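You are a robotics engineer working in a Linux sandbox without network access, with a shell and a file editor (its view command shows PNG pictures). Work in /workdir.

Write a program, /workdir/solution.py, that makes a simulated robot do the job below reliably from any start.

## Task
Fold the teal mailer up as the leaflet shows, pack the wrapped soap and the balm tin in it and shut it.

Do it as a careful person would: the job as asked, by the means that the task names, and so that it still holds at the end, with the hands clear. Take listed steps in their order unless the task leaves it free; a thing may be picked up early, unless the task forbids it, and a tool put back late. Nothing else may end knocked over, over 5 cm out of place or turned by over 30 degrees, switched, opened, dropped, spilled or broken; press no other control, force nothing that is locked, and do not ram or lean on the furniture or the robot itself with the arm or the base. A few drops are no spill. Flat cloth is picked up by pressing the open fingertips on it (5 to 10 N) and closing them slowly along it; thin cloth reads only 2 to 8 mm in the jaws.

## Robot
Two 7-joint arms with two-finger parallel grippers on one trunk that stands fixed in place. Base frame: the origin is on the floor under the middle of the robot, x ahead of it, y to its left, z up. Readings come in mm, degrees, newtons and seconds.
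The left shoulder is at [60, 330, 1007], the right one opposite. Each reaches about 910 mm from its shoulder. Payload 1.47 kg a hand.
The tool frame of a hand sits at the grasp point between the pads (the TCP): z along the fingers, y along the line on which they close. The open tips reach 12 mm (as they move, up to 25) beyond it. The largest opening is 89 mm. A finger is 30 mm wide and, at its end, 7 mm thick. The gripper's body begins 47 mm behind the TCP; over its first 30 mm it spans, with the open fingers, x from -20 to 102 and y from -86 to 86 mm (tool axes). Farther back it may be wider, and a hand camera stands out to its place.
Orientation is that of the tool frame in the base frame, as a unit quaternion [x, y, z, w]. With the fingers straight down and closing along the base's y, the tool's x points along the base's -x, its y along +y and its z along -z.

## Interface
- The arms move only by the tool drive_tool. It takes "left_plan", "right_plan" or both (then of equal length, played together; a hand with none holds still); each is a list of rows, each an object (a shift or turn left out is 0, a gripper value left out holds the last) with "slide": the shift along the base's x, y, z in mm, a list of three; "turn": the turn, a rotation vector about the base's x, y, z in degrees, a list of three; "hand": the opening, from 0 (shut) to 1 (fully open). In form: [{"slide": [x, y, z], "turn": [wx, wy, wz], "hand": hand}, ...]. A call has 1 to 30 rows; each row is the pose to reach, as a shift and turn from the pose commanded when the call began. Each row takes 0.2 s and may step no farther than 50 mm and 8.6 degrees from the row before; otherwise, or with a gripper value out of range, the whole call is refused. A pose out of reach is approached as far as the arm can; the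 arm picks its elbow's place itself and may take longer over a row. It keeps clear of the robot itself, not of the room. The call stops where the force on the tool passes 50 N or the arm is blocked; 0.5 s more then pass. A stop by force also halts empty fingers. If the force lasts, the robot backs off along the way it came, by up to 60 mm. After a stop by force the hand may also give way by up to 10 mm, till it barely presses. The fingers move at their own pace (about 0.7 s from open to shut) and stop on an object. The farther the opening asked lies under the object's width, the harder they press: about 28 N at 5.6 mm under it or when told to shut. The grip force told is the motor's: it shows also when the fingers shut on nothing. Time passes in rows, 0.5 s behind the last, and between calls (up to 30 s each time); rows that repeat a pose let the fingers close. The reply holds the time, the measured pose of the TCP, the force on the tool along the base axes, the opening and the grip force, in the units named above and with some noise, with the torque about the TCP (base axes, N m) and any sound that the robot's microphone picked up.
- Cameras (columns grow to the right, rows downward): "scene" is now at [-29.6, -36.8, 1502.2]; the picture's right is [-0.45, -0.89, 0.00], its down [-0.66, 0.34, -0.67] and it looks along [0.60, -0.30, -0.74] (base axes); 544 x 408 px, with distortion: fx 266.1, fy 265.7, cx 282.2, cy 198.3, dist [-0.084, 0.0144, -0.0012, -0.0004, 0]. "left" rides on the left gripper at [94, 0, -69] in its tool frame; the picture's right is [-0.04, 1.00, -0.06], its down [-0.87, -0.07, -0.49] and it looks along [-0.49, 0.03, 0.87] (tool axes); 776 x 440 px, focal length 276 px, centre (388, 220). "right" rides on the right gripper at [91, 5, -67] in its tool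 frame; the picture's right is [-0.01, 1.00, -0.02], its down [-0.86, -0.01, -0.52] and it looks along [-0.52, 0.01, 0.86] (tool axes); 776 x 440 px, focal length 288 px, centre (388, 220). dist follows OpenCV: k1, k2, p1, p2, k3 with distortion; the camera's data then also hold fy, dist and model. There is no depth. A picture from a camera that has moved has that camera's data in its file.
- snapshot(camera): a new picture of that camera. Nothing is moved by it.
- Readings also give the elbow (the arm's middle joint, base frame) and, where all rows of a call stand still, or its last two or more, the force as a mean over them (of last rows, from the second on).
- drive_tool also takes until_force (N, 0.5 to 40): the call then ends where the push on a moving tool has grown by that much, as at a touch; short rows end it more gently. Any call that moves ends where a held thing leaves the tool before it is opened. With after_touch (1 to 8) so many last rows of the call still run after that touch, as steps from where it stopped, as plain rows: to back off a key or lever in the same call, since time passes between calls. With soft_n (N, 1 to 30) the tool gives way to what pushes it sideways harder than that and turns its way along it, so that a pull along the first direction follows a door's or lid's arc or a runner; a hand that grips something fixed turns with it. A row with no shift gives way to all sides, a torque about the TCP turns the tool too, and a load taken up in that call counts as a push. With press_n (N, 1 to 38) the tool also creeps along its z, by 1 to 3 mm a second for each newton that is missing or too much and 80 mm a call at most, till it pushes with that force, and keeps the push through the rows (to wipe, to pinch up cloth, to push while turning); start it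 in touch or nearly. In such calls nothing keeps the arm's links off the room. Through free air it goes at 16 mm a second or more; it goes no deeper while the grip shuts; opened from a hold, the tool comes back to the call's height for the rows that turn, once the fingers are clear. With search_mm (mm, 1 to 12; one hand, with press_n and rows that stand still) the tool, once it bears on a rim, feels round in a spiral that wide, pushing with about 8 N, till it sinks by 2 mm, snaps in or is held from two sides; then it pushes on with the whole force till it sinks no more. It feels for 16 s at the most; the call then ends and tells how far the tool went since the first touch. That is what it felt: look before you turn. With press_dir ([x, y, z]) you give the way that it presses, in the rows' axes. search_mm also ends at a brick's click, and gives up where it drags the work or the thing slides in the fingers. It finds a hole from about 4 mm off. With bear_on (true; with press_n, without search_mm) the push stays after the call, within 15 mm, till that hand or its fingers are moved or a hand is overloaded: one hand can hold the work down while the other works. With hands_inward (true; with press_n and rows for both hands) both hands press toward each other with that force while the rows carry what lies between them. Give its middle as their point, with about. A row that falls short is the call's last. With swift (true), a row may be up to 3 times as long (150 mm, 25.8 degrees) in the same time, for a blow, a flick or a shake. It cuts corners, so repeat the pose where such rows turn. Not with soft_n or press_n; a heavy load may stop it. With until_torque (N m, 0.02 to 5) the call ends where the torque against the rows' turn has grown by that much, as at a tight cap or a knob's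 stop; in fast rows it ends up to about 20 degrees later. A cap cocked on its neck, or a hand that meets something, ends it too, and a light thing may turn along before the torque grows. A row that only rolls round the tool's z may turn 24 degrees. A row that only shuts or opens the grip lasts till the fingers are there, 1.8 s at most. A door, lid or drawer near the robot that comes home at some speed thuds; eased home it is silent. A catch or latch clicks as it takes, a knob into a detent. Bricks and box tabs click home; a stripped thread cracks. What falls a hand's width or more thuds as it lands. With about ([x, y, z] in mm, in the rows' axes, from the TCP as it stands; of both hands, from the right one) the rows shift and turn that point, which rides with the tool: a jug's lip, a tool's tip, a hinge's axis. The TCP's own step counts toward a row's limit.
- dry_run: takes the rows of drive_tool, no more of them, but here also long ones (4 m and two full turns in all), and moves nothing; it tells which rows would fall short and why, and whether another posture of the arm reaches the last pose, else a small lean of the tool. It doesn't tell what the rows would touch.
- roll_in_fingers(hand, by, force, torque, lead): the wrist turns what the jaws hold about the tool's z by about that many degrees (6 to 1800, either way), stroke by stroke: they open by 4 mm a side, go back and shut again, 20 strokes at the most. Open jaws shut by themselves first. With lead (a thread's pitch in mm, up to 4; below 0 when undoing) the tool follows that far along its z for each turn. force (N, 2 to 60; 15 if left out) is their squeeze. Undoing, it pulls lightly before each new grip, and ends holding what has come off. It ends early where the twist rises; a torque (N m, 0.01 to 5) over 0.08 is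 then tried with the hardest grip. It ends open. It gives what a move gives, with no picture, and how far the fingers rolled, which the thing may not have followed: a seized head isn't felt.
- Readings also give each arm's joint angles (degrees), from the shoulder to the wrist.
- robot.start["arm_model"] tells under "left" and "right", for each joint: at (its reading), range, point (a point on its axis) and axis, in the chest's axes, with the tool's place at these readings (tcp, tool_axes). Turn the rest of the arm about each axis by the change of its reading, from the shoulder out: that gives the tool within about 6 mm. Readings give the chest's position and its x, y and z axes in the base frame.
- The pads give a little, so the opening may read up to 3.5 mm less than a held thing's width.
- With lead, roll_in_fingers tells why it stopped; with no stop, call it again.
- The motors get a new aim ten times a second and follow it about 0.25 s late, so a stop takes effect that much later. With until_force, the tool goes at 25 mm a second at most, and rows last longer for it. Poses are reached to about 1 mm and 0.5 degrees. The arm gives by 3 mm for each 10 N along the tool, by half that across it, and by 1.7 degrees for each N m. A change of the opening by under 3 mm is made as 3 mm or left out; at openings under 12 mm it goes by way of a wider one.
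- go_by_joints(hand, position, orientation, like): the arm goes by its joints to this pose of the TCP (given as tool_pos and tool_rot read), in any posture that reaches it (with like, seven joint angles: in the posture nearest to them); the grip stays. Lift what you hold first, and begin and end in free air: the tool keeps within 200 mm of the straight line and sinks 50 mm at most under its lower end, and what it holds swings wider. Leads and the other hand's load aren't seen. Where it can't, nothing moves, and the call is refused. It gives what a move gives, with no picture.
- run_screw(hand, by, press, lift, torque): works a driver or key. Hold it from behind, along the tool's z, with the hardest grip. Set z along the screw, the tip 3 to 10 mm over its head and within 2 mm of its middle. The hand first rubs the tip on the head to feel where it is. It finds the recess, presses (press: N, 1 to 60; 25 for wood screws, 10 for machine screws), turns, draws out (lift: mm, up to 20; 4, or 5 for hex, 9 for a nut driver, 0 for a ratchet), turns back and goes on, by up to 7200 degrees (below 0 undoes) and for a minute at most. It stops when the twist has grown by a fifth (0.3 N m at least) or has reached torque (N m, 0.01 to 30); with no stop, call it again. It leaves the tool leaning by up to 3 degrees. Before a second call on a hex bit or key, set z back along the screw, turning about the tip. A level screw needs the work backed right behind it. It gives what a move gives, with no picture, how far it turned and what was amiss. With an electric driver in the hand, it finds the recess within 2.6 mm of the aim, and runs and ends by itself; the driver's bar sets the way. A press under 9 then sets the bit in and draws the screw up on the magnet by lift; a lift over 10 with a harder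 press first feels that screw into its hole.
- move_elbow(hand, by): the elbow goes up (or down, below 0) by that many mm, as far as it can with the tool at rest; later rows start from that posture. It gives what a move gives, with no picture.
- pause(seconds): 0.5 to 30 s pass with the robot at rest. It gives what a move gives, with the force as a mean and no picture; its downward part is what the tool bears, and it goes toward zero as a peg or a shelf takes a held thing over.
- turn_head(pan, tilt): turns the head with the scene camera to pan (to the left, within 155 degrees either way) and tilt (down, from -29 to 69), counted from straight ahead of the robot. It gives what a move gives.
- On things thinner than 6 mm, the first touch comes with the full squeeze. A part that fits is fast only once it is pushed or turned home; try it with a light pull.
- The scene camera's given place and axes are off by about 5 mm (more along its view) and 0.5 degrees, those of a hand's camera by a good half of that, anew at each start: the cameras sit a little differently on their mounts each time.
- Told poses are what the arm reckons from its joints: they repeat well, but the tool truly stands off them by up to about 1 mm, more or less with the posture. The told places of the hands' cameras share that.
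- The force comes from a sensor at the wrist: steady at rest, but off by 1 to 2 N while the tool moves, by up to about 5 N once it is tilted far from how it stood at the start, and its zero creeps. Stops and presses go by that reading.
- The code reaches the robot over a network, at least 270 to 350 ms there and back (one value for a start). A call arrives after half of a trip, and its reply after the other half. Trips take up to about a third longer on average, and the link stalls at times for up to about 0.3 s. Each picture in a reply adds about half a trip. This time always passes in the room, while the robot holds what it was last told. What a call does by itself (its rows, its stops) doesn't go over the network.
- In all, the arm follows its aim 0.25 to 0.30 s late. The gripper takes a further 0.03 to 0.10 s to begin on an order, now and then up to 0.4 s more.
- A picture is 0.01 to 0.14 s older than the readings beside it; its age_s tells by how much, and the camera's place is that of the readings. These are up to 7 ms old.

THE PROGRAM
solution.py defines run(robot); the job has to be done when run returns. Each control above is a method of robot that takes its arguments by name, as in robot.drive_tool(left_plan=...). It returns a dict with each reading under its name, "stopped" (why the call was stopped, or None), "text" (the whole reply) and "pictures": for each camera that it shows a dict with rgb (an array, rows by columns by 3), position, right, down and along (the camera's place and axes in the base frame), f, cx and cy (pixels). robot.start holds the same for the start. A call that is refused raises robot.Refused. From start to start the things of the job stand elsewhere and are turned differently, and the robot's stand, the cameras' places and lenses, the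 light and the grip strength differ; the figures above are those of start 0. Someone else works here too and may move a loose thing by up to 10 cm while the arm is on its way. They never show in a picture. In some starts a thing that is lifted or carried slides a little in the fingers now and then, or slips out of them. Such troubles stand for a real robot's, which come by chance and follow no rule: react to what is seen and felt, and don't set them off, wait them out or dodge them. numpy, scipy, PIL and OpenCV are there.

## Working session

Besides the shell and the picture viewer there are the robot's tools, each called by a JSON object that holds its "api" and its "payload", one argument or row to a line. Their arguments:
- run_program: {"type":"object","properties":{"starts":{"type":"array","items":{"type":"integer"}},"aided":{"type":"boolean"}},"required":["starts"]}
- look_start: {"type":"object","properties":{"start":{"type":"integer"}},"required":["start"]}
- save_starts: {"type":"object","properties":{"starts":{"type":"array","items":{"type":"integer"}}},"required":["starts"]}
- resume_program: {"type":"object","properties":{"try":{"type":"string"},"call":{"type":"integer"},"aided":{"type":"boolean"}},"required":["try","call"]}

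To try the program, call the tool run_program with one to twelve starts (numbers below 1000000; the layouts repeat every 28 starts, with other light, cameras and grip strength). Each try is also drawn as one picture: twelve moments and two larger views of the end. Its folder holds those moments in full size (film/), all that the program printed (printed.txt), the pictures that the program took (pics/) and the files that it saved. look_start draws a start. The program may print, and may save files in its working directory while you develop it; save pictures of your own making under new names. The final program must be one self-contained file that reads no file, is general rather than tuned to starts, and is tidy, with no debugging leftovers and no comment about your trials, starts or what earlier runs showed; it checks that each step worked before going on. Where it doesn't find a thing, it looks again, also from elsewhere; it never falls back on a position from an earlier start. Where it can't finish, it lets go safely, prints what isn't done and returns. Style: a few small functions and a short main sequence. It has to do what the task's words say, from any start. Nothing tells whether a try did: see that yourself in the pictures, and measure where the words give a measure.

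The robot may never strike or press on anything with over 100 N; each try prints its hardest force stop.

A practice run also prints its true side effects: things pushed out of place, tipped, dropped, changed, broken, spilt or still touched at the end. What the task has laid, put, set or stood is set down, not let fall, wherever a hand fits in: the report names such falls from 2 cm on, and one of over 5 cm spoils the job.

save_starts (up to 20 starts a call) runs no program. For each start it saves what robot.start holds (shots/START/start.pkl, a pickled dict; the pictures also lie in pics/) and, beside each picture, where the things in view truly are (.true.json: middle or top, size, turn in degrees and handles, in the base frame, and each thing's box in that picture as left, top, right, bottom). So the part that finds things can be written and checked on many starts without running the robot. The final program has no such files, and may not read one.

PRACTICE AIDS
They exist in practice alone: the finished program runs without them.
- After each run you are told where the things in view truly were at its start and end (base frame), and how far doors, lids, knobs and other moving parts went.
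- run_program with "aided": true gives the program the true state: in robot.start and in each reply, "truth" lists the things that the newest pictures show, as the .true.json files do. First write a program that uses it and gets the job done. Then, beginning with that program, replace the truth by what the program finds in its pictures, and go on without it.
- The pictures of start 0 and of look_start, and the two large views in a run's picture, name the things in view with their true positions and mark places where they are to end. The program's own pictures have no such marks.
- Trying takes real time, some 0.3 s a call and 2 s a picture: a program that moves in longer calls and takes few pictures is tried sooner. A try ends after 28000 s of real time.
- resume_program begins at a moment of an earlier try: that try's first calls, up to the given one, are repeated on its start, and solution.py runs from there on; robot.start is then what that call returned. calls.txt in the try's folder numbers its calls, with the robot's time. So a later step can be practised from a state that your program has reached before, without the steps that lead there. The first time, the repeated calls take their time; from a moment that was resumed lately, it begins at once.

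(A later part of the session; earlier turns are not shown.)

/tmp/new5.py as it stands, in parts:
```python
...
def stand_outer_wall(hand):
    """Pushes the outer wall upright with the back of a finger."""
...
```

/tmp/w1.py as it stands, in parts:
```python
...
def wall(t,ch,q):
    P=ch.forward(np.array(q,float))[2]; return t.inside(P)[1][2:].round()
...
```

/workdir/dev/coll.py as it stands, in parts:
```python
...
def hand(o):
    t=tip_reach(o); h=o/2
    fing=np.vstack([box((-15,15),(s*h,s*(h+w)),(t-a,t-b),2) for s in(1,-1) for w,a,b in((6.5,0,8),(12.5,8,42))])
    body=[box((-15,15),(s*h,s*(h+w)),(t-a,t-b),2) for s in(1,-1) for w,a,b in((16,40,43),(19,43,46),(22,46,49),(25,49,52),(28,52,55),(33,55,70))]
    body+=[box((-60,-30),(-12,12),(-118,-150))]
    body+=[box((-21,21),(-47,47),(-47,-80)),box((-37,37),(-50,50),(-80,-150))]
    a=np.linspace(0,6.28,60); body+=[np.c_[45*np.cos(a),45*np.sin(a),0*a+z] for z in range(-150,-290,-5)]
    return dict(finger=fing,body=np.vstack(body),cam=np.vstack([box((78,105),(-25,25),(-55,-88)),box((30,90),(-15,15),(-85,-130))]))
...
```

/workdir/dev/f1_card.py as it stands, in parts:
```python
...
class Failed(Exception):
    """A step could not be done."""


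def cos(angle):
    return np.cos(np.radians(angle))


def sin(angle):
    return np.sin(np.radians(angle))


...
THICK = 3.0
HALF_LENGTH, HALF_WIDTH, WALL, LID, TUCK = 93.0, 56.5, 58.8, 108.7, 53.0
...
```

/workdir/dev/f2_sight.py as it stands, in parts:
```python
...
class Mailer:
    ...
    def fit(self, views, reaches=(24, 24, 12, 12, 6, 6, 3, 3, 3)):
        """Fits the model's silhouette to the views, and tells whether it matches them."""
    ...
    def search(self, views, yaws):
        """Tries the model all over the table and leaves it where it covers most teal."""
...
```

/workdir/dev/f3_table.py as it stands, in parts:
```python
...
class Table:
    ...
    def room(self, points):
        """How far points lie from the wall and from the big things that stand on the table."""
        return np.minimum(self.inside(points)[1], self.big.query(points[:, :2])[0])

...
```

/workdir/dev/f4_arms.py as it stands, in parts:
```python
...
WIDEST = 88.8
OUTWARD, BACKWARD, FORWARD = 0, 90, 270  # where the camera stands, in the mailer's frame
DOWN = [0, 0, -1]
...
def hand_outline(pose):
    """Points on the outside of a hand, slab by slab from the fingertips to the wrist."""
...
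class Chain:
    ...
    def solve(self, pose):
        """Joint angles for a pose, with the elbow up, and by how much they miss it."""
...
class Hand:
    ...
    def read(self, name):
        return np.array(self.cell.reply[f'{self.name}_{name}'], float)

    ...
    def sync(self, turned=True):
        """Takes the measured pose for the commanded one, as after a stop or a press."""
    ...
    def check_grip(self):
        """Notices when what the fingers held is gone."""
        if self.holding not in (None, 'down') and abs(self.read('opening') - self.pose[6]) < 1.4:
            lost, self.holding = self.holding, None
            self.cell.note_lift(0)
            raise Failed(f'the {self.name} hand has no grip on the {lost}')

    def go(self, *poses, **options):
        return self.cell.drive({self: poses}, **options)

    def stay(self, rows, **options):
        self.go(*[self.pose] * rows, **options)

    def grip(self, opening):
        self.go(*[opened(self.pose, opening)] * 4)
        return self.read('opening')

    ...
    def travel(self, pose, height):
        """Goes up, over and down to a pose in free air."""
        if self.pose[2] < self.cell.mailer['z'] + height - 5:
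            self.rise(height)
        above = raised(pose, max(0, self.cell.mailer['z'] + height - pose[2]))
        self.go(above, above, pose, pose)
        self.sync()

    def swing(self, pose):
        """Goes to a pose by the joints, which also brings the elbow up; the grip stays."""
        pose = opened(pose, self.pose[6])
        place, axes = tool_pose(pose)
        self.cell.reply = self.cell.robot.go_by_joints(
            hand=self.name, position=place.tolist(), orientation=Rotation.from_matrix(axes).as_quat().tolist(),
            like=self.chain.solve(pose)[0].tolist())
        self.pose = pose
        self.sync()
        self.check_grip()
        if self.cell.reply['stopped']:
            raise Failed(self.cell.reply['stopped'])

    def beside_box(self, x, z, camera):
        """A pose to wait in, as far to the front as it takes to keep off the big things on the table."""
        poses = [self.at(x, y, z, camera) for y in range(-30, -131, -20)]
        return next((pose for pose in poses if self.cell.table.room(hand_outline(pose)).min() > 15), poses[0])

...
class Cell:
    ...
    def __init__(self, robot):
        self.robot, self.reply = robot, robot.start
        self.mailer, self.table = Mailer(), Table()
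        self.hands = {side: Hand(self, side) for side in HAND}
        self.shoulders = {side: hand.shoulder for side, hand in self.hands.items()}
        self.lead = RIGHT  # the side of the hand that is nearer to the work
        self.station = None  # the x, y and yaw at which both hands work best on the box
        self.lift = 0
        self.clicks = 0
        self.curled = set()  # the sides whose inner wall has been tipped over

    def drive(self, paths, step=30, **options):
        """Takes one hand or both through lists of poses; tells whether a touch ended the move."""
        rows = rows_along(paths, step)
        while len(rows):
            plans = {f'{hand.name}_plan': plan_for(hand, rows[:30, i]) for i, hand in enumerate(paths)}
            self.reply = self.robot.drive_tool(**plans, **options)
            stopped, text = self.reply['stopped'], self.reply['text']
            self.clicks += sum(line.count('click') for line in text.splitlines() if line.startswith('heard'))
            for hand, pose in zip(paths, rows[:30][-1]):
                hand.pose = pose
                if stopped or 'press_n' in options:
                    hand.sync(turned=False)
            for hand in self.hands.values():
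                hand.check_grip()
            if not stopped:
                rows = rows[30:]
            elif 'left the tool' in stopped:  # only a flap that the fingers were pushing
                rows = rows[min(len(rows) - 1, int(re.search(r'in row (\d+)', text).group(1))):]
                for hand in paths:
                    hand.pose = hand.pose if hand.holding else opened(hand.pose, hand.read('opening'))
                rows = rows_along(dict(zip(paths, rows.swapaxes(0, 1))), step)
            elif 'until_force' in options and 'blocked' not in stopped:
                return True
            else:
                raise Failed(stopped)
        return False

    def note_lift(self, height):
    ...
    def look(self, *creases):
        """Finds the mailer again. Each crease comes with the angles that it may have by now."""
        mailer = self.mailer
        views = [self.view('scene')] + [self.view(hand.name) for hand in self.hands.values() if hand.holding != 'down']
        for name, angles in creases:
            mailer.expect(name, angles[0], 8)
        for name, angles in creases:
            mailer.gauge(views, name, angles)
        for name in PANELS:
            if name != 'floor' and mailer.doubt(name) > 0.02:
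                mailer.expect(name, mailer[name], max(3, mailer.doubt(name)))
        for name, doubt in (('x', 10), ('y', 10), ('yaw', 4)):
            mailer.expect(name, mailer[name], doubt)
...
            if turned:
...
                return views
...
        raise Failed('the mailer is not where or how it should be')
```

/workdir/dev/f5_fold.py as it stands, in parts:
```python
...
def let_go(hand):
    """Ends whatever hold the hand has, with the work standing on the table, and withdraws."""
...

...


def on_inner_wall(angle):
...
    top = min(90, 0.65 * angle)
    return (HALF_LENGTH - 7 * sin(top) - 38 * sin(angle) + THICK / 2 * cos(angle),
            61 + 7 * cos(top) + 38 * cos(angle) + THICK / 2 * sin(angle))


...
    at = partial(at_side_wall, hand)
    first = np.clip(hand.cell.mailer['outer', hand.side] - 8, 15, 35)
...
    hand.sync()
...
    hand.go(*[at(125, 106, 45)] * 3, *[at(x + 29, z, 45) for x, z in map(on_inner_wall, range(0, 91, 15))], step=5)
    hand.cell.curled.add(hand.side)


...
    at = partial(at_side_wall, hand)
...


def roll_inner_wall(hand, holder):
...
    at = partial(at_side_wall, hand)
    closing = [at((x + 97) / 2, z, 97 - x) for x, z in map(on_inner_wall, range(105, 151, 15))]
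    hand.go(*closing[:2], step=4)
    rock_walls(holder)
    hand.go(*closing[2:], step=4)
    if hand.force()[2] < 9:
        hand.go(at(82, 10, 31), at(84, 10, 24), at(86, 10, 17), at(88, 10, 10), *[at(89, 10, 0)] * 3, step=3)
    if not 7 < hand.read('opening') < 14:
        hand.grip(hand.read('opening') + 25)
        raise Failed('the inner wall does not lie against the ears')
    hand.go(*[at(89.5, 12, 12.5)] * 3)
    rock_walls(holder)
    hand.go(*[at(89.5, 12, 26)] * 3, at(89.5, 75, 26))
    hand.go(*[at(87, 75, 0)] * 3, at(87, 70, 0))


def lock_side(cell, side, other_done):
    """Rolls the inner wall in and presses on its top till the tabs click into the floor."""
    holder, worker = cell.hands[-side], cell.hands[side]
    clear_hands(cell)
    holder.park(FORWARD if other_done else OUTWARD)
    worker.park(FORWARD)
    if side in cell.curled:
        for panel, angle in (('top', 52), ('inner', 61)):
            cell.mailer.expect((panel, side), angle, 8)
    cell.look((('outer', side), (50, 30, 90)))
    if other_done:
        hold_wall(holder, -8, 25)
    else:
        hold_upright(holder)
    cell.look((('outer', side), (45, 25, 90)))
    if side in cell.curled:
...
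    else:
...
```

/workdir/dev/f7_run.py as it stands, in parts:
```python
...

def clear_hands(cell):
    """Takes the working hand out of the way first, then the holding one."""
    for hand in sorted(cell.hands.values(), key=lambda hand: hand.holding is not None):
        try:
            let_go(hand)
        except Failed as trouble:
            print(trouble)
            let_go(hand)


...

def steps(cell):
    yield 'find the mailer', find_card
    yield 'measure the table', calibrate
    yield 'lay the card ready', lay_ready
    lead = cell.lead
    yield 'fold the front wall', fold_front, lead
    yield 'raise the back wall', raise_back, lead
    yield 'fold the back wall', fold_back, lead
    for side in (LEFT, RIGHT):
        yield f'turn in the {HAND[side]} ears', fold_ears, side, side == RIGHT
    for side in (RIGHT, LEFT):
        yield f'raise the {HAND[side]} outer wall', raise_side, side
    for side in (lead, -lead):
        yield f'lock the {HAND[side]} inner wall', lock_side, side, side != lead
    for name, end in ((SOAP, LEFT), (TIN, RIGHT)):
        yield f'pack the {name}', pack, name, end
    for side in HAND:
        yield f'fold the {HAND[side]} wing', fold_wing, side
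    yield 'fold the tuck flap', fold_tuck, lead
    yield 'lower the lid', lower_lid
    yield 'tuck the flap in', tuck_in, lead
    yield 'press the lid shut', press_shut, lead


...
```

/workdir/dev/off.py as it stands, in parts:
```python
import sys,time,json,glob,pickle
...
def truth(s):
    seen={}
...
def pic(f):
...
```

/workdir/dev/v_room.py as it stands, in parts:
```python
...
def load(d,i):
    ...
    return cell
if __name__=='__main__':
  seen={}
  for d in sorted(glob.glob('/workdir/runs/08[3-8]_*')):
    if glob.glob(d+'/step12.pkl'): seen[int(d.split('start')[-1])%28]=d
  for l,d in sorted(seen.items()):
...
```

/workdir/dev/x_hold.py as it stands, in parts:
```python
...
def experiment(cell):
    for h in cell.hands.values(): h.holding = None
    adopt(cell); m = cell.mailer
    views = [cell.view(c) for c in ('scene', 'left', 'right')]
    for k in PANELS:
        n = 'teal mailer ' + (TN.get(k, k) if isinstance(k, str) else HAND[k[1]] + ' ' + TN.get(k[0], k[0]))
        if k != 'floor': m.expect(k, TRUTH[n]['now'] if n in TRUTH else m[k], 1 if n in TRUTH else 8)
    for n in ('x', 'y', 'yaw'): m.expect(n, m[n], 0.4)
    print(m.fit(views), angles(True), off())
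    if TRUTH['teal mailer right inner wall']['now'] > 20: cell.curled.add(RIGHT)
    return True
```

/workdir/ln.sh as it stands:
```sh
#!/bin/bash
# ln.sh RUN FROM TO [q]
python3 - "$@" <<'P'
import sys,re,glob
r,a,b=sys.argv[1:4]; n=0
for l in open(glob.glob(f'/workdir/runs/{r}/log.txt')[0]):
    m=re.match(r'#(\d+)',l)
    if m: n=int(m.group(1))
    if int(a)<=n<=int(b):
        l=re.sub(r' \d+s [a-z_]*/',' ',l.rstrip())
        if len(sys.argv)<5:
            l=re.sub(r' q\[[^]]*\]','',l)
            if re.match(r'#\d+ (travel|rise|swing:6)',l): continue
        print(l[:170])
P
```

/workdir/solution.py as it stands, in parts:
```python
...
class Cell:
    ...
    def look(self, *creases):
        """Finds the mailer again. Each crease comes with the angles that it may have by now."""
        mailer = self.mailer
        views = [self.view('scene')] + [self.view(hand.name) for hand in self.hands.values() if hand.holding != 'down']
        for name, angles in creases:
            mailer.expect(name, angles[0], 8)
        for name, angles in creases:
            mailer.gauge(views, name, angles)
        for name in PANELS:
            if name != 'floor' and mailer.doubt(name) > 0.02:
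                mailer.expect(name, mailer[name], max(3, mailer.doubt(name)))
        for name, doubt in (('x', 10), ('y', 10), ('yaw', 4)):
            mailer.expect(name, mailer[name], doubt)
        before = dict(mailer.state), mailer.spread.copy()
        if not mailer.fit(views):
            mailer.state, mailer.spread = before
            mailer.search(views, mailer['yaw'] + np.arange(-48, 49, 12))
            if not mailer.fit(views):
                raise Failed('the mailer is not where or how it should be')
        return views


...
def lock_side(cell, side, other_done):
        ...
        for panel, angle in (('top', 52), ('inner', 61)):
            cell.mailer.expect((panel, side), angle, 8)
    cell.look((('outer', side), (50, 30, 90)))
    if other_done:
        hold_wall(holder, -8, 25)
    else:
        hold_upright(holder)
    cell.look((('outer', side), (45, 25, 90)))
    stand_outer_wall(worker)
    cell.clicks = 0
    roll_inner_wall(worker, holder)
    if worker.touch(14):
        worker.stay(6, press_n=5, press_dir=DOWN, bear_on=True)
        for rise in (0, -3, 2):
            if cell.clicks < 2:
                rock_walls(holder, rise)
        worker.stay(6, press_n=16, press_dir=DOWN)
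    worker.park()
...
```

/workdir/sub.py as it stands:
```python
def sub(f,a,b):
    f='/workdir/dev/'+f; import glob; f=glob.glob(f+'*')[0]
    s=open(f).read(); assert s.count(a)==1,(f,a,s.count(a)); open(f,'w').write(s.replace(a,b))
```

```bash
cd /workdir && python3 - <<'P'
from sub import sub
f5=open('dev/f5_fold.py').read()
old=f5[f5.index('def at_side_wall'):f5.index("    hand.go(*closing[:2], step=4)")]
new='''def at_side_wall(hand, x, z, opening, lean=0):
    return hand.at(x, -8 - z * sin(4), z, FORWARD - max(0, x - 125) / 8 - lean / 2, (lean, -4), opening)


def on_inner_wall(angle):
    """The X and z of the spot where a finger bears on the inner wall when it is tipped in by this angle."""
    top = min(90, 0.65 * angle)
    return (HALF_LENGTH - 7 * sin(top) - 38 * sin(angle) + THICK / 2 * cos(angle),
            61 + 7 * cos(top) + 38 * cos(angle) + THICK / 2 * sin(angle))


def tip_inner_wall(hand):
    """With the back of a finger, pushes the outer wall upright and tips the inner wall over the ears."""
    at = partial(at_side_wall, hand)
    first = np.clip(hand.cell.mailer['outer', hand.side] - 8, 15, 35)
    arc = [(HALF_LENGTH + 14 + 121 * cos(a), 121 * sin(a) - 15) for a in np.linspace(first, 85, 14)]
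    hand.go(*[at(arc[0][0] + 36, z, 0) for z in (140, arc[0][1] + 6)])
    hand.sync()
    hand.go(*[at(x, z, 0) for x, z in arc], step=8)
    hand.go(*[at(125, 106, 45)] * 3, *[at(x + 29, z, 45) for x, z in map(on_inner_wall, range(0, 91, 15))], step=5)
    hand.cell.curled.add(hand.side)


def catch_curled_wall(hand):
    """Stands up a side that has sprung back curled: one finger behind the outer wall, one on the inner wall."""
    at = partial(at_side_wall, hand)
    hand.travel(at(152, 95, 42, 22), 130)
    hand.go(at(122, 60, 42, 22), at(100, 52, 42, 22), at(84, 52, 42, 11), at(75, 52, 44), step=3)


def roll_inner_wall(hand, holder):
    """Pinches the inner wall down against the ears."""
    at = partial(at_side_wall, hand)
    closing = [at((x + 97) / 2, z, 97 - x) for x, z in map(on_inner_wall, range(105, 151, 15))]
'''
sub('f5',old,new)
sub('f5','''    stand_outer_wall(worker)
''','''    if side in cell.curled:
        catch_curled_wall(worker)
    else:
        tip_inner_wall(worker)
''')
sub('f4','''        before = dict(mailer.state), mailer.spread.copy()
        if not mailer.fit(views):
            mailer.state, mailer.spread = before
            mailer.search(views, mailer['yaw'] + np.arange(-48, 49, 12))
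            if not mailer.fit(views):
                raise Failed('the mailer is not where or how it should be')
        return views
''','''        state, spread = dict(mailer.state), mailer.spread.copy()
        for turned in (0, 12, 48):
            if turned:
                mailer.search(views, mailer['yaw'] + np.arange(-turned, turned + 1, 12))
            if mailer.fit(views):
                return views
            mailer.state, mailer.spread = dict(state), spread.copy()
        raise Failed('the mailer is not where or how it should be')
''')
P
cat > dev/v_lean.py <<'E'
src=open('/workdir/dev/v_room.py').read().split("if __name__")[0]; exec(src)
seen={}
for d in sorted(glob.glob('/workdir/runs/08[3-8]_*')):
    if glob.glob(d+'/step12.pkl'): seen[int(d.split('start')[-1])%28]=d
for l in (0,3,4,11,13,21,22,27):
    c=load(seen[l],12)
    for h in c.hands.values():
        out=[]
        for a in ((152,130,42,22),(122,60,42,22),(75,52,44)):
            p=at_side_wall(h,*a); q,m=h.chain.solve(p); out.append(f'{np.round(q).astype(int).tolist()} m{m:.0f} r{c.table.room(hand_outline(p)).min():.0f}'.replace(', ',','))
        print(l,h.name[0],*out)
E
OMP_NUM_THREADS=1 timeout 500 python3 dev/v_lean.py
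```

```text
0 r [-1,-6,-7,139,30,44,-173] m41 r107 [-16,5,14,140,39,32,-173] m86 r137 [9,10,1,133,-4,33,-152] m0 r285
0 l [23,26,7,99,24,48,-166] m0 r187 [24,35,10,98,23,40,-169] m0 r201 [40,43,2,82,-4,52,-150] m0 r247
3 r [13,18,6,112,27,44,-170] m0 r41 [13,27,11,111,27,34,-173] m1 r66 [30,34,3,97,-5,45,-149] m0 r202
3 l [-2,8,7,124,30,44,-173] m23 r195 [-14,19,24,125,25,31,-173] m25 r203 [19,23,2,115,-4,38,-152] m0 r257
4 r [20,-10,-4,146,32,37,-173] m1 r124 [15,4,8,145,45,25,-173] m64 r154 [32,11,1,134,-5,32,-141] m0 r254
4 l [22,-7,-4,144,33,38,-173] m6 r136 [12,5,12,143,43,26,-173] m63 r154 [33,12,1,132,-5,32,-143] m0 r230
11 r [18,-12,-4,146,30,40,-171] m0 r143 [18,1,1,145,43,28,-173] m50 r172 [30,9,1,134,-4,34,-142] m0 r259
11 l [20,-4,-2,137,31,42,-173] m3 r122 [12,8,13,137,38,29,-173] m43 r146 [34,15,2,126,-4,36,-145] m0 r211
13 r [2,-5,-7,140,32,42,-173] m40 r177 [-16,6,17,141,40,30,-173] m86 r205 [12,11,2,133,-4,32,-150] m0 r174
13 l [22,23,7,104,25,46,-168] m0 r24 [22,32,10,103,24,37,-171] m0 r23 [39,40,3,88,-5,49,-150] m0 r36
21 r [17,26,7,101,24,47,-168] m0 r52 [17,34,10,100,23,38,-170] m0 r77 [34,42,3,84,-5,50,-150] m0 r216
21 l [-7,5,6,128,31,44,-173] m33 r1 [-23,17,27,129,27,30,-173] m37 r17 [13,20,2,120,-4,36,-152] m0 r160
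22 r [11,-10,-5,143,30,42,-173] m4 r168 [9,2,4,143,41,30,-173] m58 r195 [24,9,1,133,-4,35,-145] m0 r179
22 l [20,5,2,125,30,43,-172] m0 r38 [13,16,14,126,31,32,-173] m16 r68 [35,22,2,113,-4,41,-147] m0 r156
27 r [18,24,7,103,25,47,-168] m0 r85 [19,33,10,102,24,38,-171] m0 r112 [36,40,3,87,-5,50,-150] m0 r255
27 l [-3,1,1,133,32,44,-173] m36 r241 [-21,12,25,134,32,30,-173] m55 r242 [13,16,2,125,-4,35,-151] m0 r257
```

```bash
cd /workdir && python3 - <<'P'
from sub import sub
sub('f5',"- lean / 2, (lean, -4)","- 1.3 * lean, (lean, -4)")
sub('f5','''    hand.travel(at(152, 95, 42, 22), 130)
    hand.go(at(122, 60, 42, 22), at(100, 52, 42, 22), at(84, 52, 42, 11), at(75, 52, 44), step=3)
''','''    hand.travel(at(150, 98, 55, 13), 130)
    hand.go(at(118, 54, 55, 13), at(100, 52, 55, 13), at(84, 53, 50, 7), at(75, 52, 45), step=3)
''')
P
sed -i 's/((152,130,42,22),(122,60,42,22),(75,52,44))/((150,130,55,13),(150,98,55,13),(118,54,55,13))/' dev/v_lean.py; OMP_NUM_THREADS=1 timeout 500 python3 dev/v_lean.py
```

```text
0 r [-2,-6,-2,139,18,42,-162] m0 r149 [-3,-2,-1,140,20,37,-164] m0 r149 [-1,6,3,140,24,29,-167] m0 r181
0 l [28,27,5,96,12,50,-150] m0 r218 [27,30,6,97,12,46,-151] m0 r216 [29,36,7,95,10,41,-151] m0 r237
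3 r [18,19,4,109,14,45,-152] m0 r81 [17,22,5,110,14,41,-153] m0 r80 [19,29,7,109,13,35,-153] m0 r107
3 l [7,8,2,123,17,43,-159] m0 r206 [6,12,4,124,18,38,-160] m0 r204 [7,19,6,123,18,31,-161] m0 r217
4 r [23,-9,-3,144,17,37,-151] m0 r166 [22,-4,-1,145,20,31,-155] m0 r166 [23,5,3,144,25,23,-158] m0 r198
4 l [23,-7,-2,142,17,38,-153] m0 r171 [23,-2,-1,143,20,32,-156] m0 r169 [24,7,3,142,24,24,-159] m0 r193
11 r [20,-11,-3,143,16,40,-150] m0 r185 [20,-7,-2,145,19,34,-153] m0 r184 [22,3,1,144,23,26,-156] m0 r215
11 l [23,-3,-1,135,17,41,-153] m0 r161 [23,1,0,136,19,36,-156] m0 r160 [24,9,4,135,21,28,-158] m0 r188
13 r [1,-5,-2,140,18,40,-161] m0 r209 [0,-1,0,141,21,35,-164] m0 r207 [1,7,3,140,24,27,-166] m0 r198
13 l [26,24,5,101,13,47,-151] m0 r19 [26,27,6,102,13,43,-152] m0 r21 [28,34,7,100,11,38,-152] m0 r17
21 r [22,26,5,98,12,49,-151] m0 r92 [21,29,6,99,12,45,-151] m0 r91 [23,36,7,97,11,40,-152] m0 r119
21 l [1,5,2,127,18,42,-161] m0 r34 [0,9,3,128,19,37,-162] m0 r35 [1,16,6,127,19,30,-163] m0 r65
22 r [13,-9,-2,141,16,41,-154] m0 r201 [13,-5,-2,143,19,36,-156] m0 r199 [15,4,1,142,23,28,-159] m0 r191
22 l [24,6,2,123,16,44,-153] m0 r80 [23,10,3,125,17,39,-154] m0 r79 [24,17,5,124,17,32,-155] m0 r111
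27 r [23,25,5,100,12,48,-151] m0 r126 [23,28,6,101,12,44,-152] m0 r125 [25,34,7,99,11,39,-152] m0 r155
27 l [2,1,0,132,18,42,-160] m0 r245 [1,5,2,133,20,37,-163] m0 r243 [2,12,5,132,21,29,-164] m0 r245
```

```bash
cd /workdir && python3 - <<'P'
from sub import sub
sub('f1','''    """A step could not be done."""
''','''    """A step could not be done."""


class Slipped(Failed):
    """What a hand held is gone."""
''')
sub('f4',"raise Failed(f'the {self.name} hand has no grip","raise Slipped(f'the {self.name} hand has no grip")
sub('f4','''            else:
                raise Failed(stopped)
''','''            else:
                self.hard_stops += 1
                raise Failed(stopped)
''')
sub('f4','''        if self.cell.reply['stopped']:
''','''        if self.cell.reply['stopped']:
            self.cell.hard_stops += 1
''')
sub('f4','''        self.clicks = 0
''','''        self.clicks = self.hard_stops = 0
''')
f7=open('dev/f7_run.py').read()
sub('f7',f7[f7.index('def clear_hands'):f7.index('def steps')],'''def withdraw(hand):
    try:
        let_go(hand)
    except Slipped as trouble:
        print(trouble)
        let_go(hand)


def clear_hands(cell):
    """Takes the working hand out of the way first, then the holding one."""
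    worker, holder = sorted(cell.hands.values(), key=lambda hand: hand.holding is not None)
    try:
        withdraw(worker)
    finally:
        withdraw(holder)


def attempt(cell, step, *arguments):
    """Runs a step until its own check passes: five times at the most, and not again after two hard stops."""
    cell.hard_stops = 0
    for _ in range(5):
        try:
            if step(cell, *arguments):
                return True
        except (Failed, cell.robot.Refused) as trouble:
            print(f'{step.__name__}: {trouble}')
        with suppress(Failed):
            clear_hands(cell)
        if cell.hard_stops >= 2:
            break
    return False


''')
P
sed -i 's/    adopt(cell); m = cell.mailer/    adopt(cell); m = cell.mailer; cell.lift = 0/' dev/x_hold.py; python3 mk.py from=085_start50:10 exp=dev/x_hold.py last=11
```

```text
resume 085_start50 call 238
1773 lines
```

{"api": "resume_program", "payload": {
  "try": "089_start106",
  "call": 273,
  "aided": true
}}

```text
start 106: the program ran to its end; ended at 759 s after 38 calls; force stops 0; side effects: gift box left back ear is still touched; gift box right side is still touched; gift box right inner is still touched; gift box left inner is still touched; picture: runs/095_start106/film.png
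truly, at the start (base frame, mm): teal mailer middle [427.0, -111.0, 751.0], turned -50.0 degrees; wrapped soap middle [523.0, -420.0, 759.0], turned 179.0 degrees; teal mailer inside top [430.0, -108.0, 752.0], turned -50.0 degrees; balm tin middle [398.0, -471.0, 758.0], turned -79.0 degrees; teal mailer left outer wall middle [347.0, -17.0, 751.0], turned to -0.0 degrees (shut 90.0, open 0.0); teal mailer right front ear middle [437.0, -253.0, 751.0], turned to -0.0 degrees (shut 90.0, open 0.0); teal mailer left wall top middle [326.0, 8.0, 751.0], turned to 0.0 degrees (shut 90.0, open 0.0); teal mailer left back ear middle [417.0, 32.0, 751.0], turned to 0.0 degrees (shut 90.0, open 0.0); teal mailer left front ear middle [288.0, -78.0, 751.0], turned to -0.0 degrees (shut 90.0, open 0.0); teal mailer back wall middle [493.0, -55.0, 751.0], turned to -0.0 degrees (shut 90.0, open 0.0); teal mailer front wall middle [362.0, -166.0, 751.0], turned to 0.0 degrees (shut 90.0, open 0.0); teal mailer left inner wall middle [305.0, 33.0, 751.0], turned to 0.0 degrees (shut 90.0, open 0.0); teal mailer left lid wing middle [491.0, 79.0, 751.0], turned to 0.0 degrees (shut 90.0, open 0.0); teal mailer lid middle [557.0, 0.0, 751.0], turned to -0.0 degrees (shut 90.0, open 0.0); teal mailer right outer wall middle [507.0, -204.0, 751.0], turned to -0.0 degrees (shut 90.0, open 0.0); teal mailer right inner wall middle [549.0, -254.0, 751.0], turned to 0.0 degrees (shut 90.0, open 0.0)
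truly, at the end (base frame, mm): teal mailer middle [466.0, -150.0, 900.0], turned -97.0 degrees; wrapped soap middle [523.0, -420.0, 759.0], turned 179.0 degrees; teal mailer inside top [470.0, -150.0, 901.0], turned -97.0 degrees; balm tin middle [398.0, -471.0, 758.0], turned -79.0 degrees; teal mailer right wall top middle [459.0, -241.0, 958.0], turned to 58.6 degrees (shut 90.0, open 0.0); teal mailer right inner wall middle [458.0, -237.0, 931.0], turned to 120.9 degrees (shut 90.0, open 0.0); teal mailer right outer wall middle [457.0, -243.0, 927.0], turned to 90.5 degrees (shut 90.0, open 0.0); teal mailer right front ear middle [425.0, -236.0, 928.0], turned to 89.9 degrees (shut 90.0, open 0.0); teal mailer left inner wall middle [478.0, -6.0, 822.0], turned to -4.1 degrees (shut 90.0, open 0.0); teal mailer right back ear middle [491.0, -244.0, 925.0], turned to 89.9 degrees (shut 90.0, open 0.0); teal mailer left wall top middle [478.0, -21.0, 851.0], turned to -4.7 degrees (shut 90.0, open 0.0); teal mailer left outer wall middle [478.0, -40.0, 878.0], turned to -55.9 degrees (shut 90.0, open 0.0); teal mailer front wall middle [411.0, -144.0, 932.0], turned to 88.2 degrees (shut 90.0, open 0.0); teal mailer right lid wing middle [525.0, -264.0, 1007.0], turned to 1.3 degrees (shut 90.0, open 0.0); teal mailer back wall middle [526.0, -157.0, 925.0], turned to 86.2 degrees (shut 90.0, open 0.0); teal mailer left back ear middle [525.0, -46.0, 929.0], turned to 34.0 degrees (shut 90.0, open 0.0)
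truly, parts that move: teal mailer left outer wall turns from 90 (shut) to 0 (open) degrees: -0 at the start, -55.9 to 47.5 on the way, -55.9 at the end; teal mailer right front ear turns from 90 (shut) to 0 (open) degrees: -0 at the start, -0 to 90 on the way, 89.9 at the end; teal mailer left wall top turns from 90 (shut) to 0 (open) degrees: 0 at the start, -4.7 to 1.5 on the way, -4.7 at the end; teal mailer left back ear turns from 90 (shut) to 0 (open) degrees: 0 at the start, 0 to 83 on the way, 34 at the end; teal mailer left front ear turns from 90 (shut) to 0 (open) degrees: -0 at the start, -0 to 87.1 on the way, 75.7 at the end; teal mailer back wall turns from 90 (shut) to 0 (open) degrees: -0 at the start, -0 to 88.2 on the way, 86.2 at the end; teal mailer front wall turns from 90 (shut) to 0 (open) degrees: 0 at the start, 0 to 90.8 on the way, 88.2 at the end; teal mailer left inner wall turns from 90 (shut) to 0 (open) degrees: 0 at the start, -4.1 to 1.3 on the way, -4.1 at the end
True lbe=68 lfe=79 low=48 rbe=73 rfe=80 riw=55 row=52 rwt=28 D[0, 0, 0] 0
CHECK FAILED 10 lock the right inner wall #276 bw=86 fw=88 lbe=34 lfe=76 liw=-4 low=-56 lwt=-5 rbe=90 rfe=90 riw=121 row=90 rwt=58 D[85,-16,149] -1 t4
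END 10 #276 bw=86 fw=88 lbe=34 lfe=76 liw=-4 low=-56 lwt=-5 rbe=90 rfe=90 riw=121 row=90 rwt=58 D[85,-16,149] -1 t4
```

```bash
cd /workdir && ./ln.sh 095_start106 238 308
```

```text
#249 swing:730 l[175.0,-30.2,172.1] F[-0.3,0.3,0.8] o0  D[0,0,0] 0
#251 swing:730 r[175.3,-30.2,172.2] F[-0.4,0.2,0.1] o0  D[0,0,0] 0
  look251 [489.8,-67.7,749.3,-95.2] rwt:54/28 riw:62/55 c0.21 |  D[0,0,0] 0
#256 touch:712 l[98.5,1.2,58.4] F[-0.3,-0.5,2.3] o54  D[0,1,0] -1
#257 hold_upright:988 l[89.2,2.2,44.7] F[0.5,0.5,9.8] o11 bw=88 fw=91 lbe=79 lfe=85 low=25 D[0,1,0] -1
#258 hold_upright:991 l[89.3,-0.3,46.5] F[-0.5,0.0,4.4] o22 fw=87 low=32 D[0,1,0] -1
  look258 [490.2,-67.7,749.3,-95.5] rwt:36/28 lbe:70/79 c0.10 |  D[0,1,0] -0
  look260 [490.1,-67.5,749.3,-95.8] fw:79/87 rwt:36/28 lbe:70/79 c0.09 | bw=86 fw=87 lbe=79 lfe=85 low=32 rbe=73 rfe=80 riw=55 row=52 rwt=28 D[0,1,0] -0
#264 catch_curled_wall:1240 r[89.3,-11.9,53.2] F[-0.3,-0.1,0.8] o52 H[0,0,5] rbe=87 rfe=87 riw=77 row=72 rwt=40 D[0,1,0] -0
#265 catch_curled_wall:1240 r[74.8,-11.5,52.3] F[0.3,-0.1,0.4] o45 H[0,0,5] rbe=89 rfe=89 row=88 D[0,1,0] -0
#266 roll_inner_wall:1247 r[74.3,-11.1,45.4] F[-0.1,1.0,1.3] o44 H[0,0,5] riw=80 D[0,1,0] -0
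#267 rock_walls:1001 l[89.7,-1.2,47.1] F[0.3,0.0,5.2] o22 low=35 D[0,1,0] -0
#268 roll_inner_wall:1249 r[80.6,-10.2,29.5] F[-0.4,0.8,1.2] o32 H[0,0,5] riw=98 rwt=50 D[0,1,0] -0
#269 roll_inner_wall:1251 r[88.5,-8.7,9.6] F[-1.1,-0.3,0.2] o9 H[0,0,5] low=37 riw=122 row=90 rwt=58 D[-2,1,0] -0
#270 roll_inner_wall:1255 r[88.8,-8.3,12.6] F[-2.1,0.8,0.1] o12 H[-1,0,5] rwt=54 D[0,1,1] -0 t1
#271 rock_walls:1001 l[89.4,-1.3,47.5] F[-0.6,-0.6,5.8] o21  D[0,1,1] -0 t1
#272 roll_inner_wall:1257 r[89.5,-13.4,75.2] F[-1.2,-0.1,-0.1] o27 H[-1,1,4] lfe=82 low=34 riw=114 rwt=45 D[15,-1,27] -0 t17
#273 roll_inner_wall:1258 r[88.4,-13.6,67.7] F[2.2,-0.8,0.2] o18 H[2,1,6] low=38 riw=125 D[11,0,23] -0 t15
#274 touch:712 r[88.4,-12.6,54.4] F[1.9,-0.6,0.3] o15 H[1,1,6] lbe=83 lfe=87 rwt=51 D[6,2,16] -0 t10
CHECK FAILED 10 lock the right inner wall #276 bw=86 fw=88 lbe=34 lfe=76 liw=-4 low=-56 lwt=-5 rbe=90 rfe=90 riw=121 row=90 rwt=58 D[85,-16,149] -1 t4
END 10 #276 bw=86 fw=88 lbe=34 lfe=76 liw=-4 low=-56 lwt=-5 rbe=90 rfe=90 riw=121 row=90 rwt=58 D[85,-16,149] -1 t4
```

```bash
cd /workdir && python3 - <<'P'
from sub import sub
sub('f5','''    """Stands up a side that has sprung back curled: one finger behind the outer wall, one on the inner wall."""
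''','''    """Stands up a side that has sprung back curled, with one finger behind the outer wall and one
    on the inner wall, and nips its top to set the crease there."""
''')
sub('f5',"at(84, 53, 50, 7), at(75, 52, 45), step=3)\n","at(88, 53, 42, 9), at(85, 54, 26, 3), step=3)\n    hand.go(at(87, 49, 19), *[at(89, 43, 14)] * 10, at(75, 52, 45), step=3)\n")
sub('f4','''        pose = self.beside_box(175''','''        if not self.holding and self.read('opening') > self.pose[6] + 5:  # a flap is caught between them
            self.grip(min(self.read('opening') + 40, WIDEST))
        pose = self.beside_box(175''')
P
python3 mk.py from=085_start50:10 exp=dev/x_hold.py last=12
```

```text
resume 085_start50 call 238
1777 lines
```

{"api": "resume_program", "payload": {
  "try": "089_start106",
  "call": 273,
  "aided": true
}}

```text
start 106: the program ran to its end; ended at 768 s after 41 calls; force stops 0; side effects: gift box left front ear is still touched; gift box left back ear is still touched; picture: runs/096_start106/film.png
truly, at the start (base frame, mm): teal mailer middle [427.0, -111.0, 751.0], turned -50.0 degrees; wrapped soap middle [523.0, -420.0, 759.0], turned 179.0 degrees; teal mailer inside top [430.0, -108.0, 752.0], turned -50.0 degrees; balm tin middle [398.0, -471.0, 758.0], turned -79.0 degrees; teal mailer left outer wall middle [347.0, -17.0, 751.0], turned to -0.0 degrees (shut 90.0, open 0.0); teal mailer right front ear middle [437.0, -253.0, 751.0], turned to -0.0 degrees (shut 90.0, open 0.0); teal mailer left wall top middle [326.0, 8.0, 751.0], turned to 0.0 degrees (shut 90.0, open 0.0); teal mailer left back ear middle [417.0, 32.0, 751.0], turned to 0.0 degrees (shut 90.0, open 0.0); teal mailer left front ear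 middle [288.0, -78.0, 751.0], turned to -0.0 degrees (shut 90.0, open 0.0); teal mailer back wall middle [493.0, -55.0, 751.0], turned to -0.0 degrees (shut 90.0, open 0.0); teal mailer front wall middle [362.0, -166.0, 751.0], turned to 0.0 degrees (shut 90.0, open 0.0); teal mailer left inner wall middle [305.0, 33.0, 751.0], turned to 0.0 degrees (shut 90.0, open 0.0); teal mailer left lid wing middle [491.0, 79.0, 751.0], turned to 0.0 degrees (shut 90.0, open 0.0); teal mailer lid middle [557.0, 0.0, 751.0], turned to -0.0 degrees (shut 90.0, open 0.0); teal mailer right outer wall middle [507.0, -204.0, 751.0], turned to -0.0 degrees (shut 90.0, open 0.0); teal mailer right inner wall middle [549.0, -254.0, 751.0], turned to 0.0 degrees (shut 90.0, open 0.0)
truly, at the end (base frame, mm): teal mailer middle [491.0, -74.0, 760.0], turned -95.0 degrees; wrapped soap middle [523.0, -420.0, 759.0], turned 179.0 degrees; teal mailer inside top [495.0, -74.0, 761.0], turned -95.0 degrees; balm tin middle [398.0, -471.0, 758.0], turned -79.0 degrees; teal mailer left front ear middle [466.0, 25.0, 780.0], turned to 80.5 degrees (shut 90.0, open 0.0); teal mailer left back ear middle [533.0, 20.0, 780.0], turned to 79.3 degrees (shut 90.0, open 0.0); teal mailer left outer wall middle [501.0, 44.0, 766.0], turned to 35.3 degrees (shut 90.0, open 0.0); teal mailer left wall top middle [504.0, 73.0, 782.0], turned to 1.1 degrees (shut 90.0, open 0.0); teal mailer left lid wing middle [566.0, 34.0, 864.0], turned to 0.0 degrees (shut 90.0, open 0.0); teal mailer left inner wall middle [506.0, 100.0, 799.0], turned to 1.1 degrees (shut 90.0, open 0.0); teal mailer front wall middle [433.0, -66.0, 789.0], turned to 86.8 degrees (shut 90.0, open 0.0); teal mailer back wall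 middle [550.0, -76.0, 789.0], turned to 85.9 degrees (shut 90.0, open 0.0); teal mailer lid middle [557.0, -69.0, 873.0], turned to -0.6 degrees (shut 90.0, open 0.0); teal mailer right wall top middle [480.0, -198.0, 822.0], turned to 30.1 degrees (shut 90.0, open 0.0); teal mailer right inner wall middle [483.0, -171.0, 834.0], turned to 74.3 degrees (shut 90.0, open 0.0); teal mailer right lid wing middle [548.0, -172.0, 883.0], turned to 1.3 degrees (shut 90.0, open 0.0)
truly, parts that move: teal mailer left outer wall turns from 90 (shut) to 0 (open) degrees: -0 at the start, -0 to 47.5 on the way, 35.3 at the end; teal mailer right front ear turns from 90 (shut) to 0 (open) degrees: -0 at the start, -0 to 90 on the way, 84.5 at the end; teal mailer left wall top turns from 90 (shut) to 0 (open) degrees: 0 at the start, 0 to 1.2 on the way, 1.1 at the end; teal mailer left back ear turns from 90 (shut) to 0 (open) degrees: 0 at the start, 0 to 81.1 on the way, 79.3 at the end; teal mailer left front ear turns from 90 (shut) to 0 (open) degrees: -0 at the start, -0 to 85.4 on the way, 80.5 at the end; teal mailer back wall turns from 90 (shut) to 0 (open) degrees: -0 at the start, -0 to 88.1 on the way, 85.9 at the end; teal mailer front wall turns from 90 (shut) to 0 (open) degrees: 0 at the start, 0 to 90.3 on the way, 86.8 at the end; teal mailer left inner wall turns from 90 (shut) to 0 (open) degrees: 0 at the start, 0 to 1.2 on the way, 1.1 at the end
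True lbe=68 lfe=79 low=48 rbe=73 rfe=80 riw=55 row=52 rwt=28 D[0, 0, 0] 0
CHECK FAILED 10 lock the right inner wall #279 bw=86 fw=87 lbe=79 lfe=80 low=35 rbe=84 rfe=84 riw=74 row=53 rwt=30 D[6,1,9] 1 t5
END 10 #279 bw=86 fw=87 lbe=79 lfe=80 low=35 rbe=84 rfe=84 riw=74 row=53 rwt=30 D[6,1,9] 1 t5
```

```bash
cd /workdir && ./ln.sh 096_start106 256 318
```

```text
#256 touch:712 l[98.6,1.7,58.0] F[-0.5,-0.2,2.6] o54  D[0,1,0] -1
#257 hold_upright:990 l[89.7,1.1,45.0] F[0.3,0.9,9.0] o11 bw=88 fw=90 lbe=79 lfe=84 low=25 D[0,1,0] -1
#258 hold_upright:993 l[89.7,-0.7,46.8] F[-0.7,0.4,4.3] o19 fw=87 low=33 D[0,1,0] -1
  look258 [490.4,-67.5,749.3,-95.4] rwt:36/28 lbe:70/79 c0.10 | bw=86 D[0,1,0] -1
  look260 [490.5,-67.5,749.2,-95.5] rwt:36/28 lbe:70/79 c0.10 | bw=86 fw=87 lbe=79 lfe=84 low=33 rbe=73 rfe=80 riw=55 row=52 rwt=28 D[0,1,0] -0
#264 catch_curled_wall:1243 r[90.6,-11.2,53.7] F[-0.1,1.2,1.3] o43 H[0,0,4] rbe=88 rfe=88 riw=79 row=76 rwt=39 D[1,0,0] -0
#265 catch_curled_wall:1243 r[85.3,-11.9,54.2] F[0.5,0.1,0.1] o23 H[0,1,4] riw=87 row=89 rwt=42 D[0,1,0] -0
#266 catch_curled_wall:1244 r[75.3,-11.6,52.0] F[0.4,-0.2,0.2] o45 H[0,0,5] riw=78 row=87 rwt=38 D[0,1,0] -0
#267 roll_inner_wall:1251 r[74.6,-10.9,45.9] F[-0.2,0.5,1.5] o44 H[-1,1,4] low=35 riw=82 rwt=40 D[0,1,0] -0
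#268 rock_walls:1003 l[89.6,-1.4,47.4] F[0.3,-0.2,4.3] o19  D[0,1,0] -0
#269 roll_inner_wall:1253 r[81.4,-10.2,29.1] F[-0.5,0.4,1.5] o30 H[0,0,4] low=37 riw=101 rwt=49 D[0,1,0] -0
#270 roll_inner_wall:1255 r[88.6,-8.8,9.7] F[-2.1,-0.1,0.3] o9 H[-1,0,5] low=39 rbe=90 rfe=90 riw=121 row=90 rwt=58 D[-1,0,0] -0
#271 roll_inner_wall:1259 r[89.0,-8.4,11.9] F[-1.4,0.8,0.0] o12 H[-1,0,5] rwt=54 D[0,1,1] -0 t1
#272 rock_walls:1003 l[90.0,-2.0,47.6] F[-0.7,-0.3,5.1] o19  D[0,1,1] -0
#273 roll_inner_wall:1261 r[88.9,-13.2,75.1] F[-1.6,0.3,0.0] o27 H[-1,1,4] lfe=80 low=36 riw=111 row=88 rwt=44 D[15,-1,25] 1 t16
#274 roll_inner_wall:1262 r[87.8,-13.0,69.5] F[1.5,-0.5,0.3] o16 H[2,1,5] riw=124 D[10,-1,23] 1 t14
#275 touch:712 r[87.3,-12.3,55.8] F[1.6,-0.5,0.3] o13 H[1,1,5] lbe=81 lfe=84 low=39 row=90 rwt=49 D[5,0,15] -0 t9
#276 grip:707 r[86.9,-13.0,56.1] F[-0.8,0.4,0.5] o53 H[-2,1,5] lbe=79 lfe=80 low=35 riw=89 row=80 rwt=36 D[6,1,5] 1 t3
#279 grip:707 r[174.4,-29.9,171.9] F[-0.1,0.5,0.1] o0 H[0,0,5]  D[6,1,9] 1 t5
CHECK FAILED 10 lock the right inner wall #279 bw=86 fw=87 lbe=79 lfe=80 low=35 rbe=84 rfe=84 riw=74 row=53 rwt=30 D[6,1,9] 1 t5
END 10 #279 bw=86 fw=87 lbe=79 lfe=80 low=35 rbe=84 rfe=84 riw=74 row=53 rwt=30 D[6,1,9] 1 t5
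```

```bash
cd /workdir && python3 - <<'P'
from sub import sub
sub('f5','''    """Stands up a side that has sprung back curled, with one finger behind the outer wall and one
    on the inner wall, and nips its top to set the crease there."""
''','''    """Stands up a side that has sprung back curled: one finger behind the outer wall, one on the inner wall."""
''')
sub('f5',"at(88, 53, 42, 9), at(85, 54, 26, 3), step=3)\n    hand.go(at(87, 49, 19), *[at(89, 43, 14)] * 10, at(75, 52, 45), step=3)\n","at(84, 53, 50, 7), at(75, 52, 45), step=3)\n")
sub('f5','''def roll_inner_wall(hand, holder):
    """Pinches the inner wall down against the ears."""''','''def roll_inner_wall(hand, holder, again):
    """Pinches the inner wall against the ears; one that has been curled before is also drawn down."""''')
sub('f5','''    hand.go(*[at(89.5, 12, 12.5)] * 3)
''','''    if again:
        hand.stay(15, press_n=36, press_dir=DOWN)
    hand.go(*[at(89.5, 12, 12.5)] * 3)
''')
sub('f5','''    if side in cell.curled:
        for panel, angle''','''    again = side in cell.curled
    if again:
        for panel, angle''')
sub('f5','''    if side in cell.curled:
        catch''','''    if again:
        catch''')
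sub('f5',"roll_inner_wall(worker, holder)","roll_inner_wall(worker, holder, again)")
sub('f5',"(('top', 52), ('inner', 61))","(('top', 42), ('inner', 61))")
P
python3 mk.py from=085_start50:10 exp=dev/x_hold.py last=12
```

```text
resume 085_start50 call 238
1778 lines
```

{"api": "resume_program", "payload": {
  "try": "089_start106",
  "call": 273,
  "aided": true
}}

```text
start 106: the program ran to its end; ended at 778 s after 46 calls; force stops 0; side effects: gift box left back ear is still touched; picture: runs/097_start106/film.png
truly, at the start (base frame, mm): teal mailer middle [427.0, -111.0, 751.0], turned -50.0 degrees; wrapped soap middle [523.0, -420.0, 759.0], turned 179.0 degrees; teal mailer inside top [430.0, -108.0, 752.0], turned -50.0 degrees; balm tin middle [398.0, -471.0, 758.0], turned -79.0 degrees; teal mailer left outer wall middle [347.0, -17.0, 751.0], turned to -0.0 degrees (shut 90.0, open 0.0); teal mailer right front ear middle [437.0, -253.0, 751.0], turned to -0.0 degrees (shut 90.0, open 0.0); teal mailer left wall top middle [326.0, 8.0, 751.0], turned to 0.0 degrees (shut 90.0, open 0.0); teal mailer left back ear middle [417.0, 32.0, 751.0], turned to 0.0 degrees (shut 90.0, open 0.0); teal mailer left front ear middle [288.0, -78.0, 751.0], turned to -0.0 degrees (shut 90.0, open 0.0); teal mailer back wall middle [493.0, -55.0, 751.0], turned to -0.0 degrees (shut 90.0, open 0.0); teal mailer front wall middle [362.0, -166.0, 751.0], turned to 0.0 degrees (shut 90.0, open 0.0); teal mailer left inner wall middle [305.0, 33.0, 751.0], turned to 0.0 degrees (shut 90.0, open 0.0); teal mailer left lid wing middle [491.0, 79.0, 751.0], turned to 0.0 degrees (shut 90.0, open 0.0); teal mailer lid middle [557.0, 0.0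, 751.0], turned to -0.0 degrees (shut 90.0, open 0.0); teal mailer right outer wall middle [507.0, -204.0, 751.0], turned to -0.0 degrees (shut 90.0, open 0.0); teal mailer right inner wall middle [549.0, -254.0, 751.0], turned to 0.0 degrees (shut 90.0, open 0.0)
truly, at the end (base frame, mm): teal mailer middle [479.0, -100.0, 784.0], turned -95.0 degrees; wrapped soap middle [523.0, -420.0, 759.0], turned 179.0 degrees; teal mailer inside top [483.0, -100.0, 785.0], turned -95.0 degrees; balm tin middle [398.0, -471.0, 758.0], turned -79.0 degrees; teal mailer left back ear middle [524.0, -3.0, 779.0], turned to 76.7 degrees (shut 90.0, open 0.0); teal mailer left wall top middle [492.0, 46.0, 769.0], turned to 1.0 degrees (shut 90.0, open 0.0); teal mailer left outer wall middle [490.0, 15.0, 760.0], turned to 38.3 degrees (shut 90.0, open 0.0); teal mailer left front ear middle [452.0, 3.0, 780.0], turned to 78.0 degrees (shut 90.0, open 0.0); teal mailer left inner wall middle [495.0, 77.0, 780.0], turned to 1.1 degrees (shut 90.0, open 0.0); teal mailer left lid wing middle [562.0, 31.0, 853.0], turned to 0.0 degrees (shut 90.0, open 0.0); teal mailer right wall top middle [470.0, -203.0, 877.0], turned to 34.6 degrees (shut 90.0, open 0.0); teal mailer right inner wall middle [473.0, -173.0, 881.0], turned to 70.9 degrees (shut 90.0, open 0.0); teal mailer right outer wall middle [471.0, -195.0, 846.0], turned to 52.5 degrees (shut 90.0, open 0.0); teal mailer right front ear middle [436.0, -173.0, 847.0], turned to 80.1 degrees (shut 90.0, open 0.0); teal mailer lid middle [554.0, -66.0, 890.0], turned to -0.8 degrees (shut 90.0, open 0.0); teal mailer back wall middle [540.0, -95.0, 811.0], turned to 83.1 degrees (shut 90.0, open 0.0)
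truly, parts that move: teal mailer left outer wall turns from 90 (shut) to 0 (open) degrees: -0 at the start, -0 to 47.5 on the way, 38.3 at the end; teal mailer right front ear turns from 90 (shut) to 0 (open) degrees: -0 at the start, -0 to 90 on the way, 80.1 at the end; teal mailer left wall top turns from 90 (shut) to 0 (open) degrees: 0 at the start, 0 to 1.2 on the way, 1 at the end; teal mailer left back ear turns from 90 (shut) to 0 (open) degrees: 0 at the start, 0 to 85.7 on the way, 76.7 at the end; teal mailer left front ear turns from 90 (shut) to 0 (open) degrees: -0 at the start, -0 to 85.6 on the way, 78 at the end; teal mailer back wall turns from 90 (shut) to 0 (open) degrees: -0 at the start, -0 to 86 on the way, 83.1 at the end; teal mailer front wall turns from 90 (shut) to 0 (open) degrees: 0 at the start, 0 to 90.6 on the way, 84.3 at the end; teal mailer left inner wall turns from 90 (shut) to 0 (open) degrees: 0 at the start, 0 to 1.2 on the way, 1.1 at the end
True lbe=68 lfe=79 low=48 rbe=73 rfe=80 riw=55 row=52 rwt=28 D[0, 0, 0] 0
CHECK FAILED 10 lock the right inner wall #284 bw=83 fw=84 lbe=77 lfe=78 low=38 rbe=88 rfe=80 riw=71 row=52 rwt=35 D[33,-8,33] 1 t21
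END 10 #284 bw=83 fw=84 lbe=77 lfe=78 low=38 rbe=88 rfe=80 riw=71 row=52 rwt=35 D[33,-8,33] 1 t21
```

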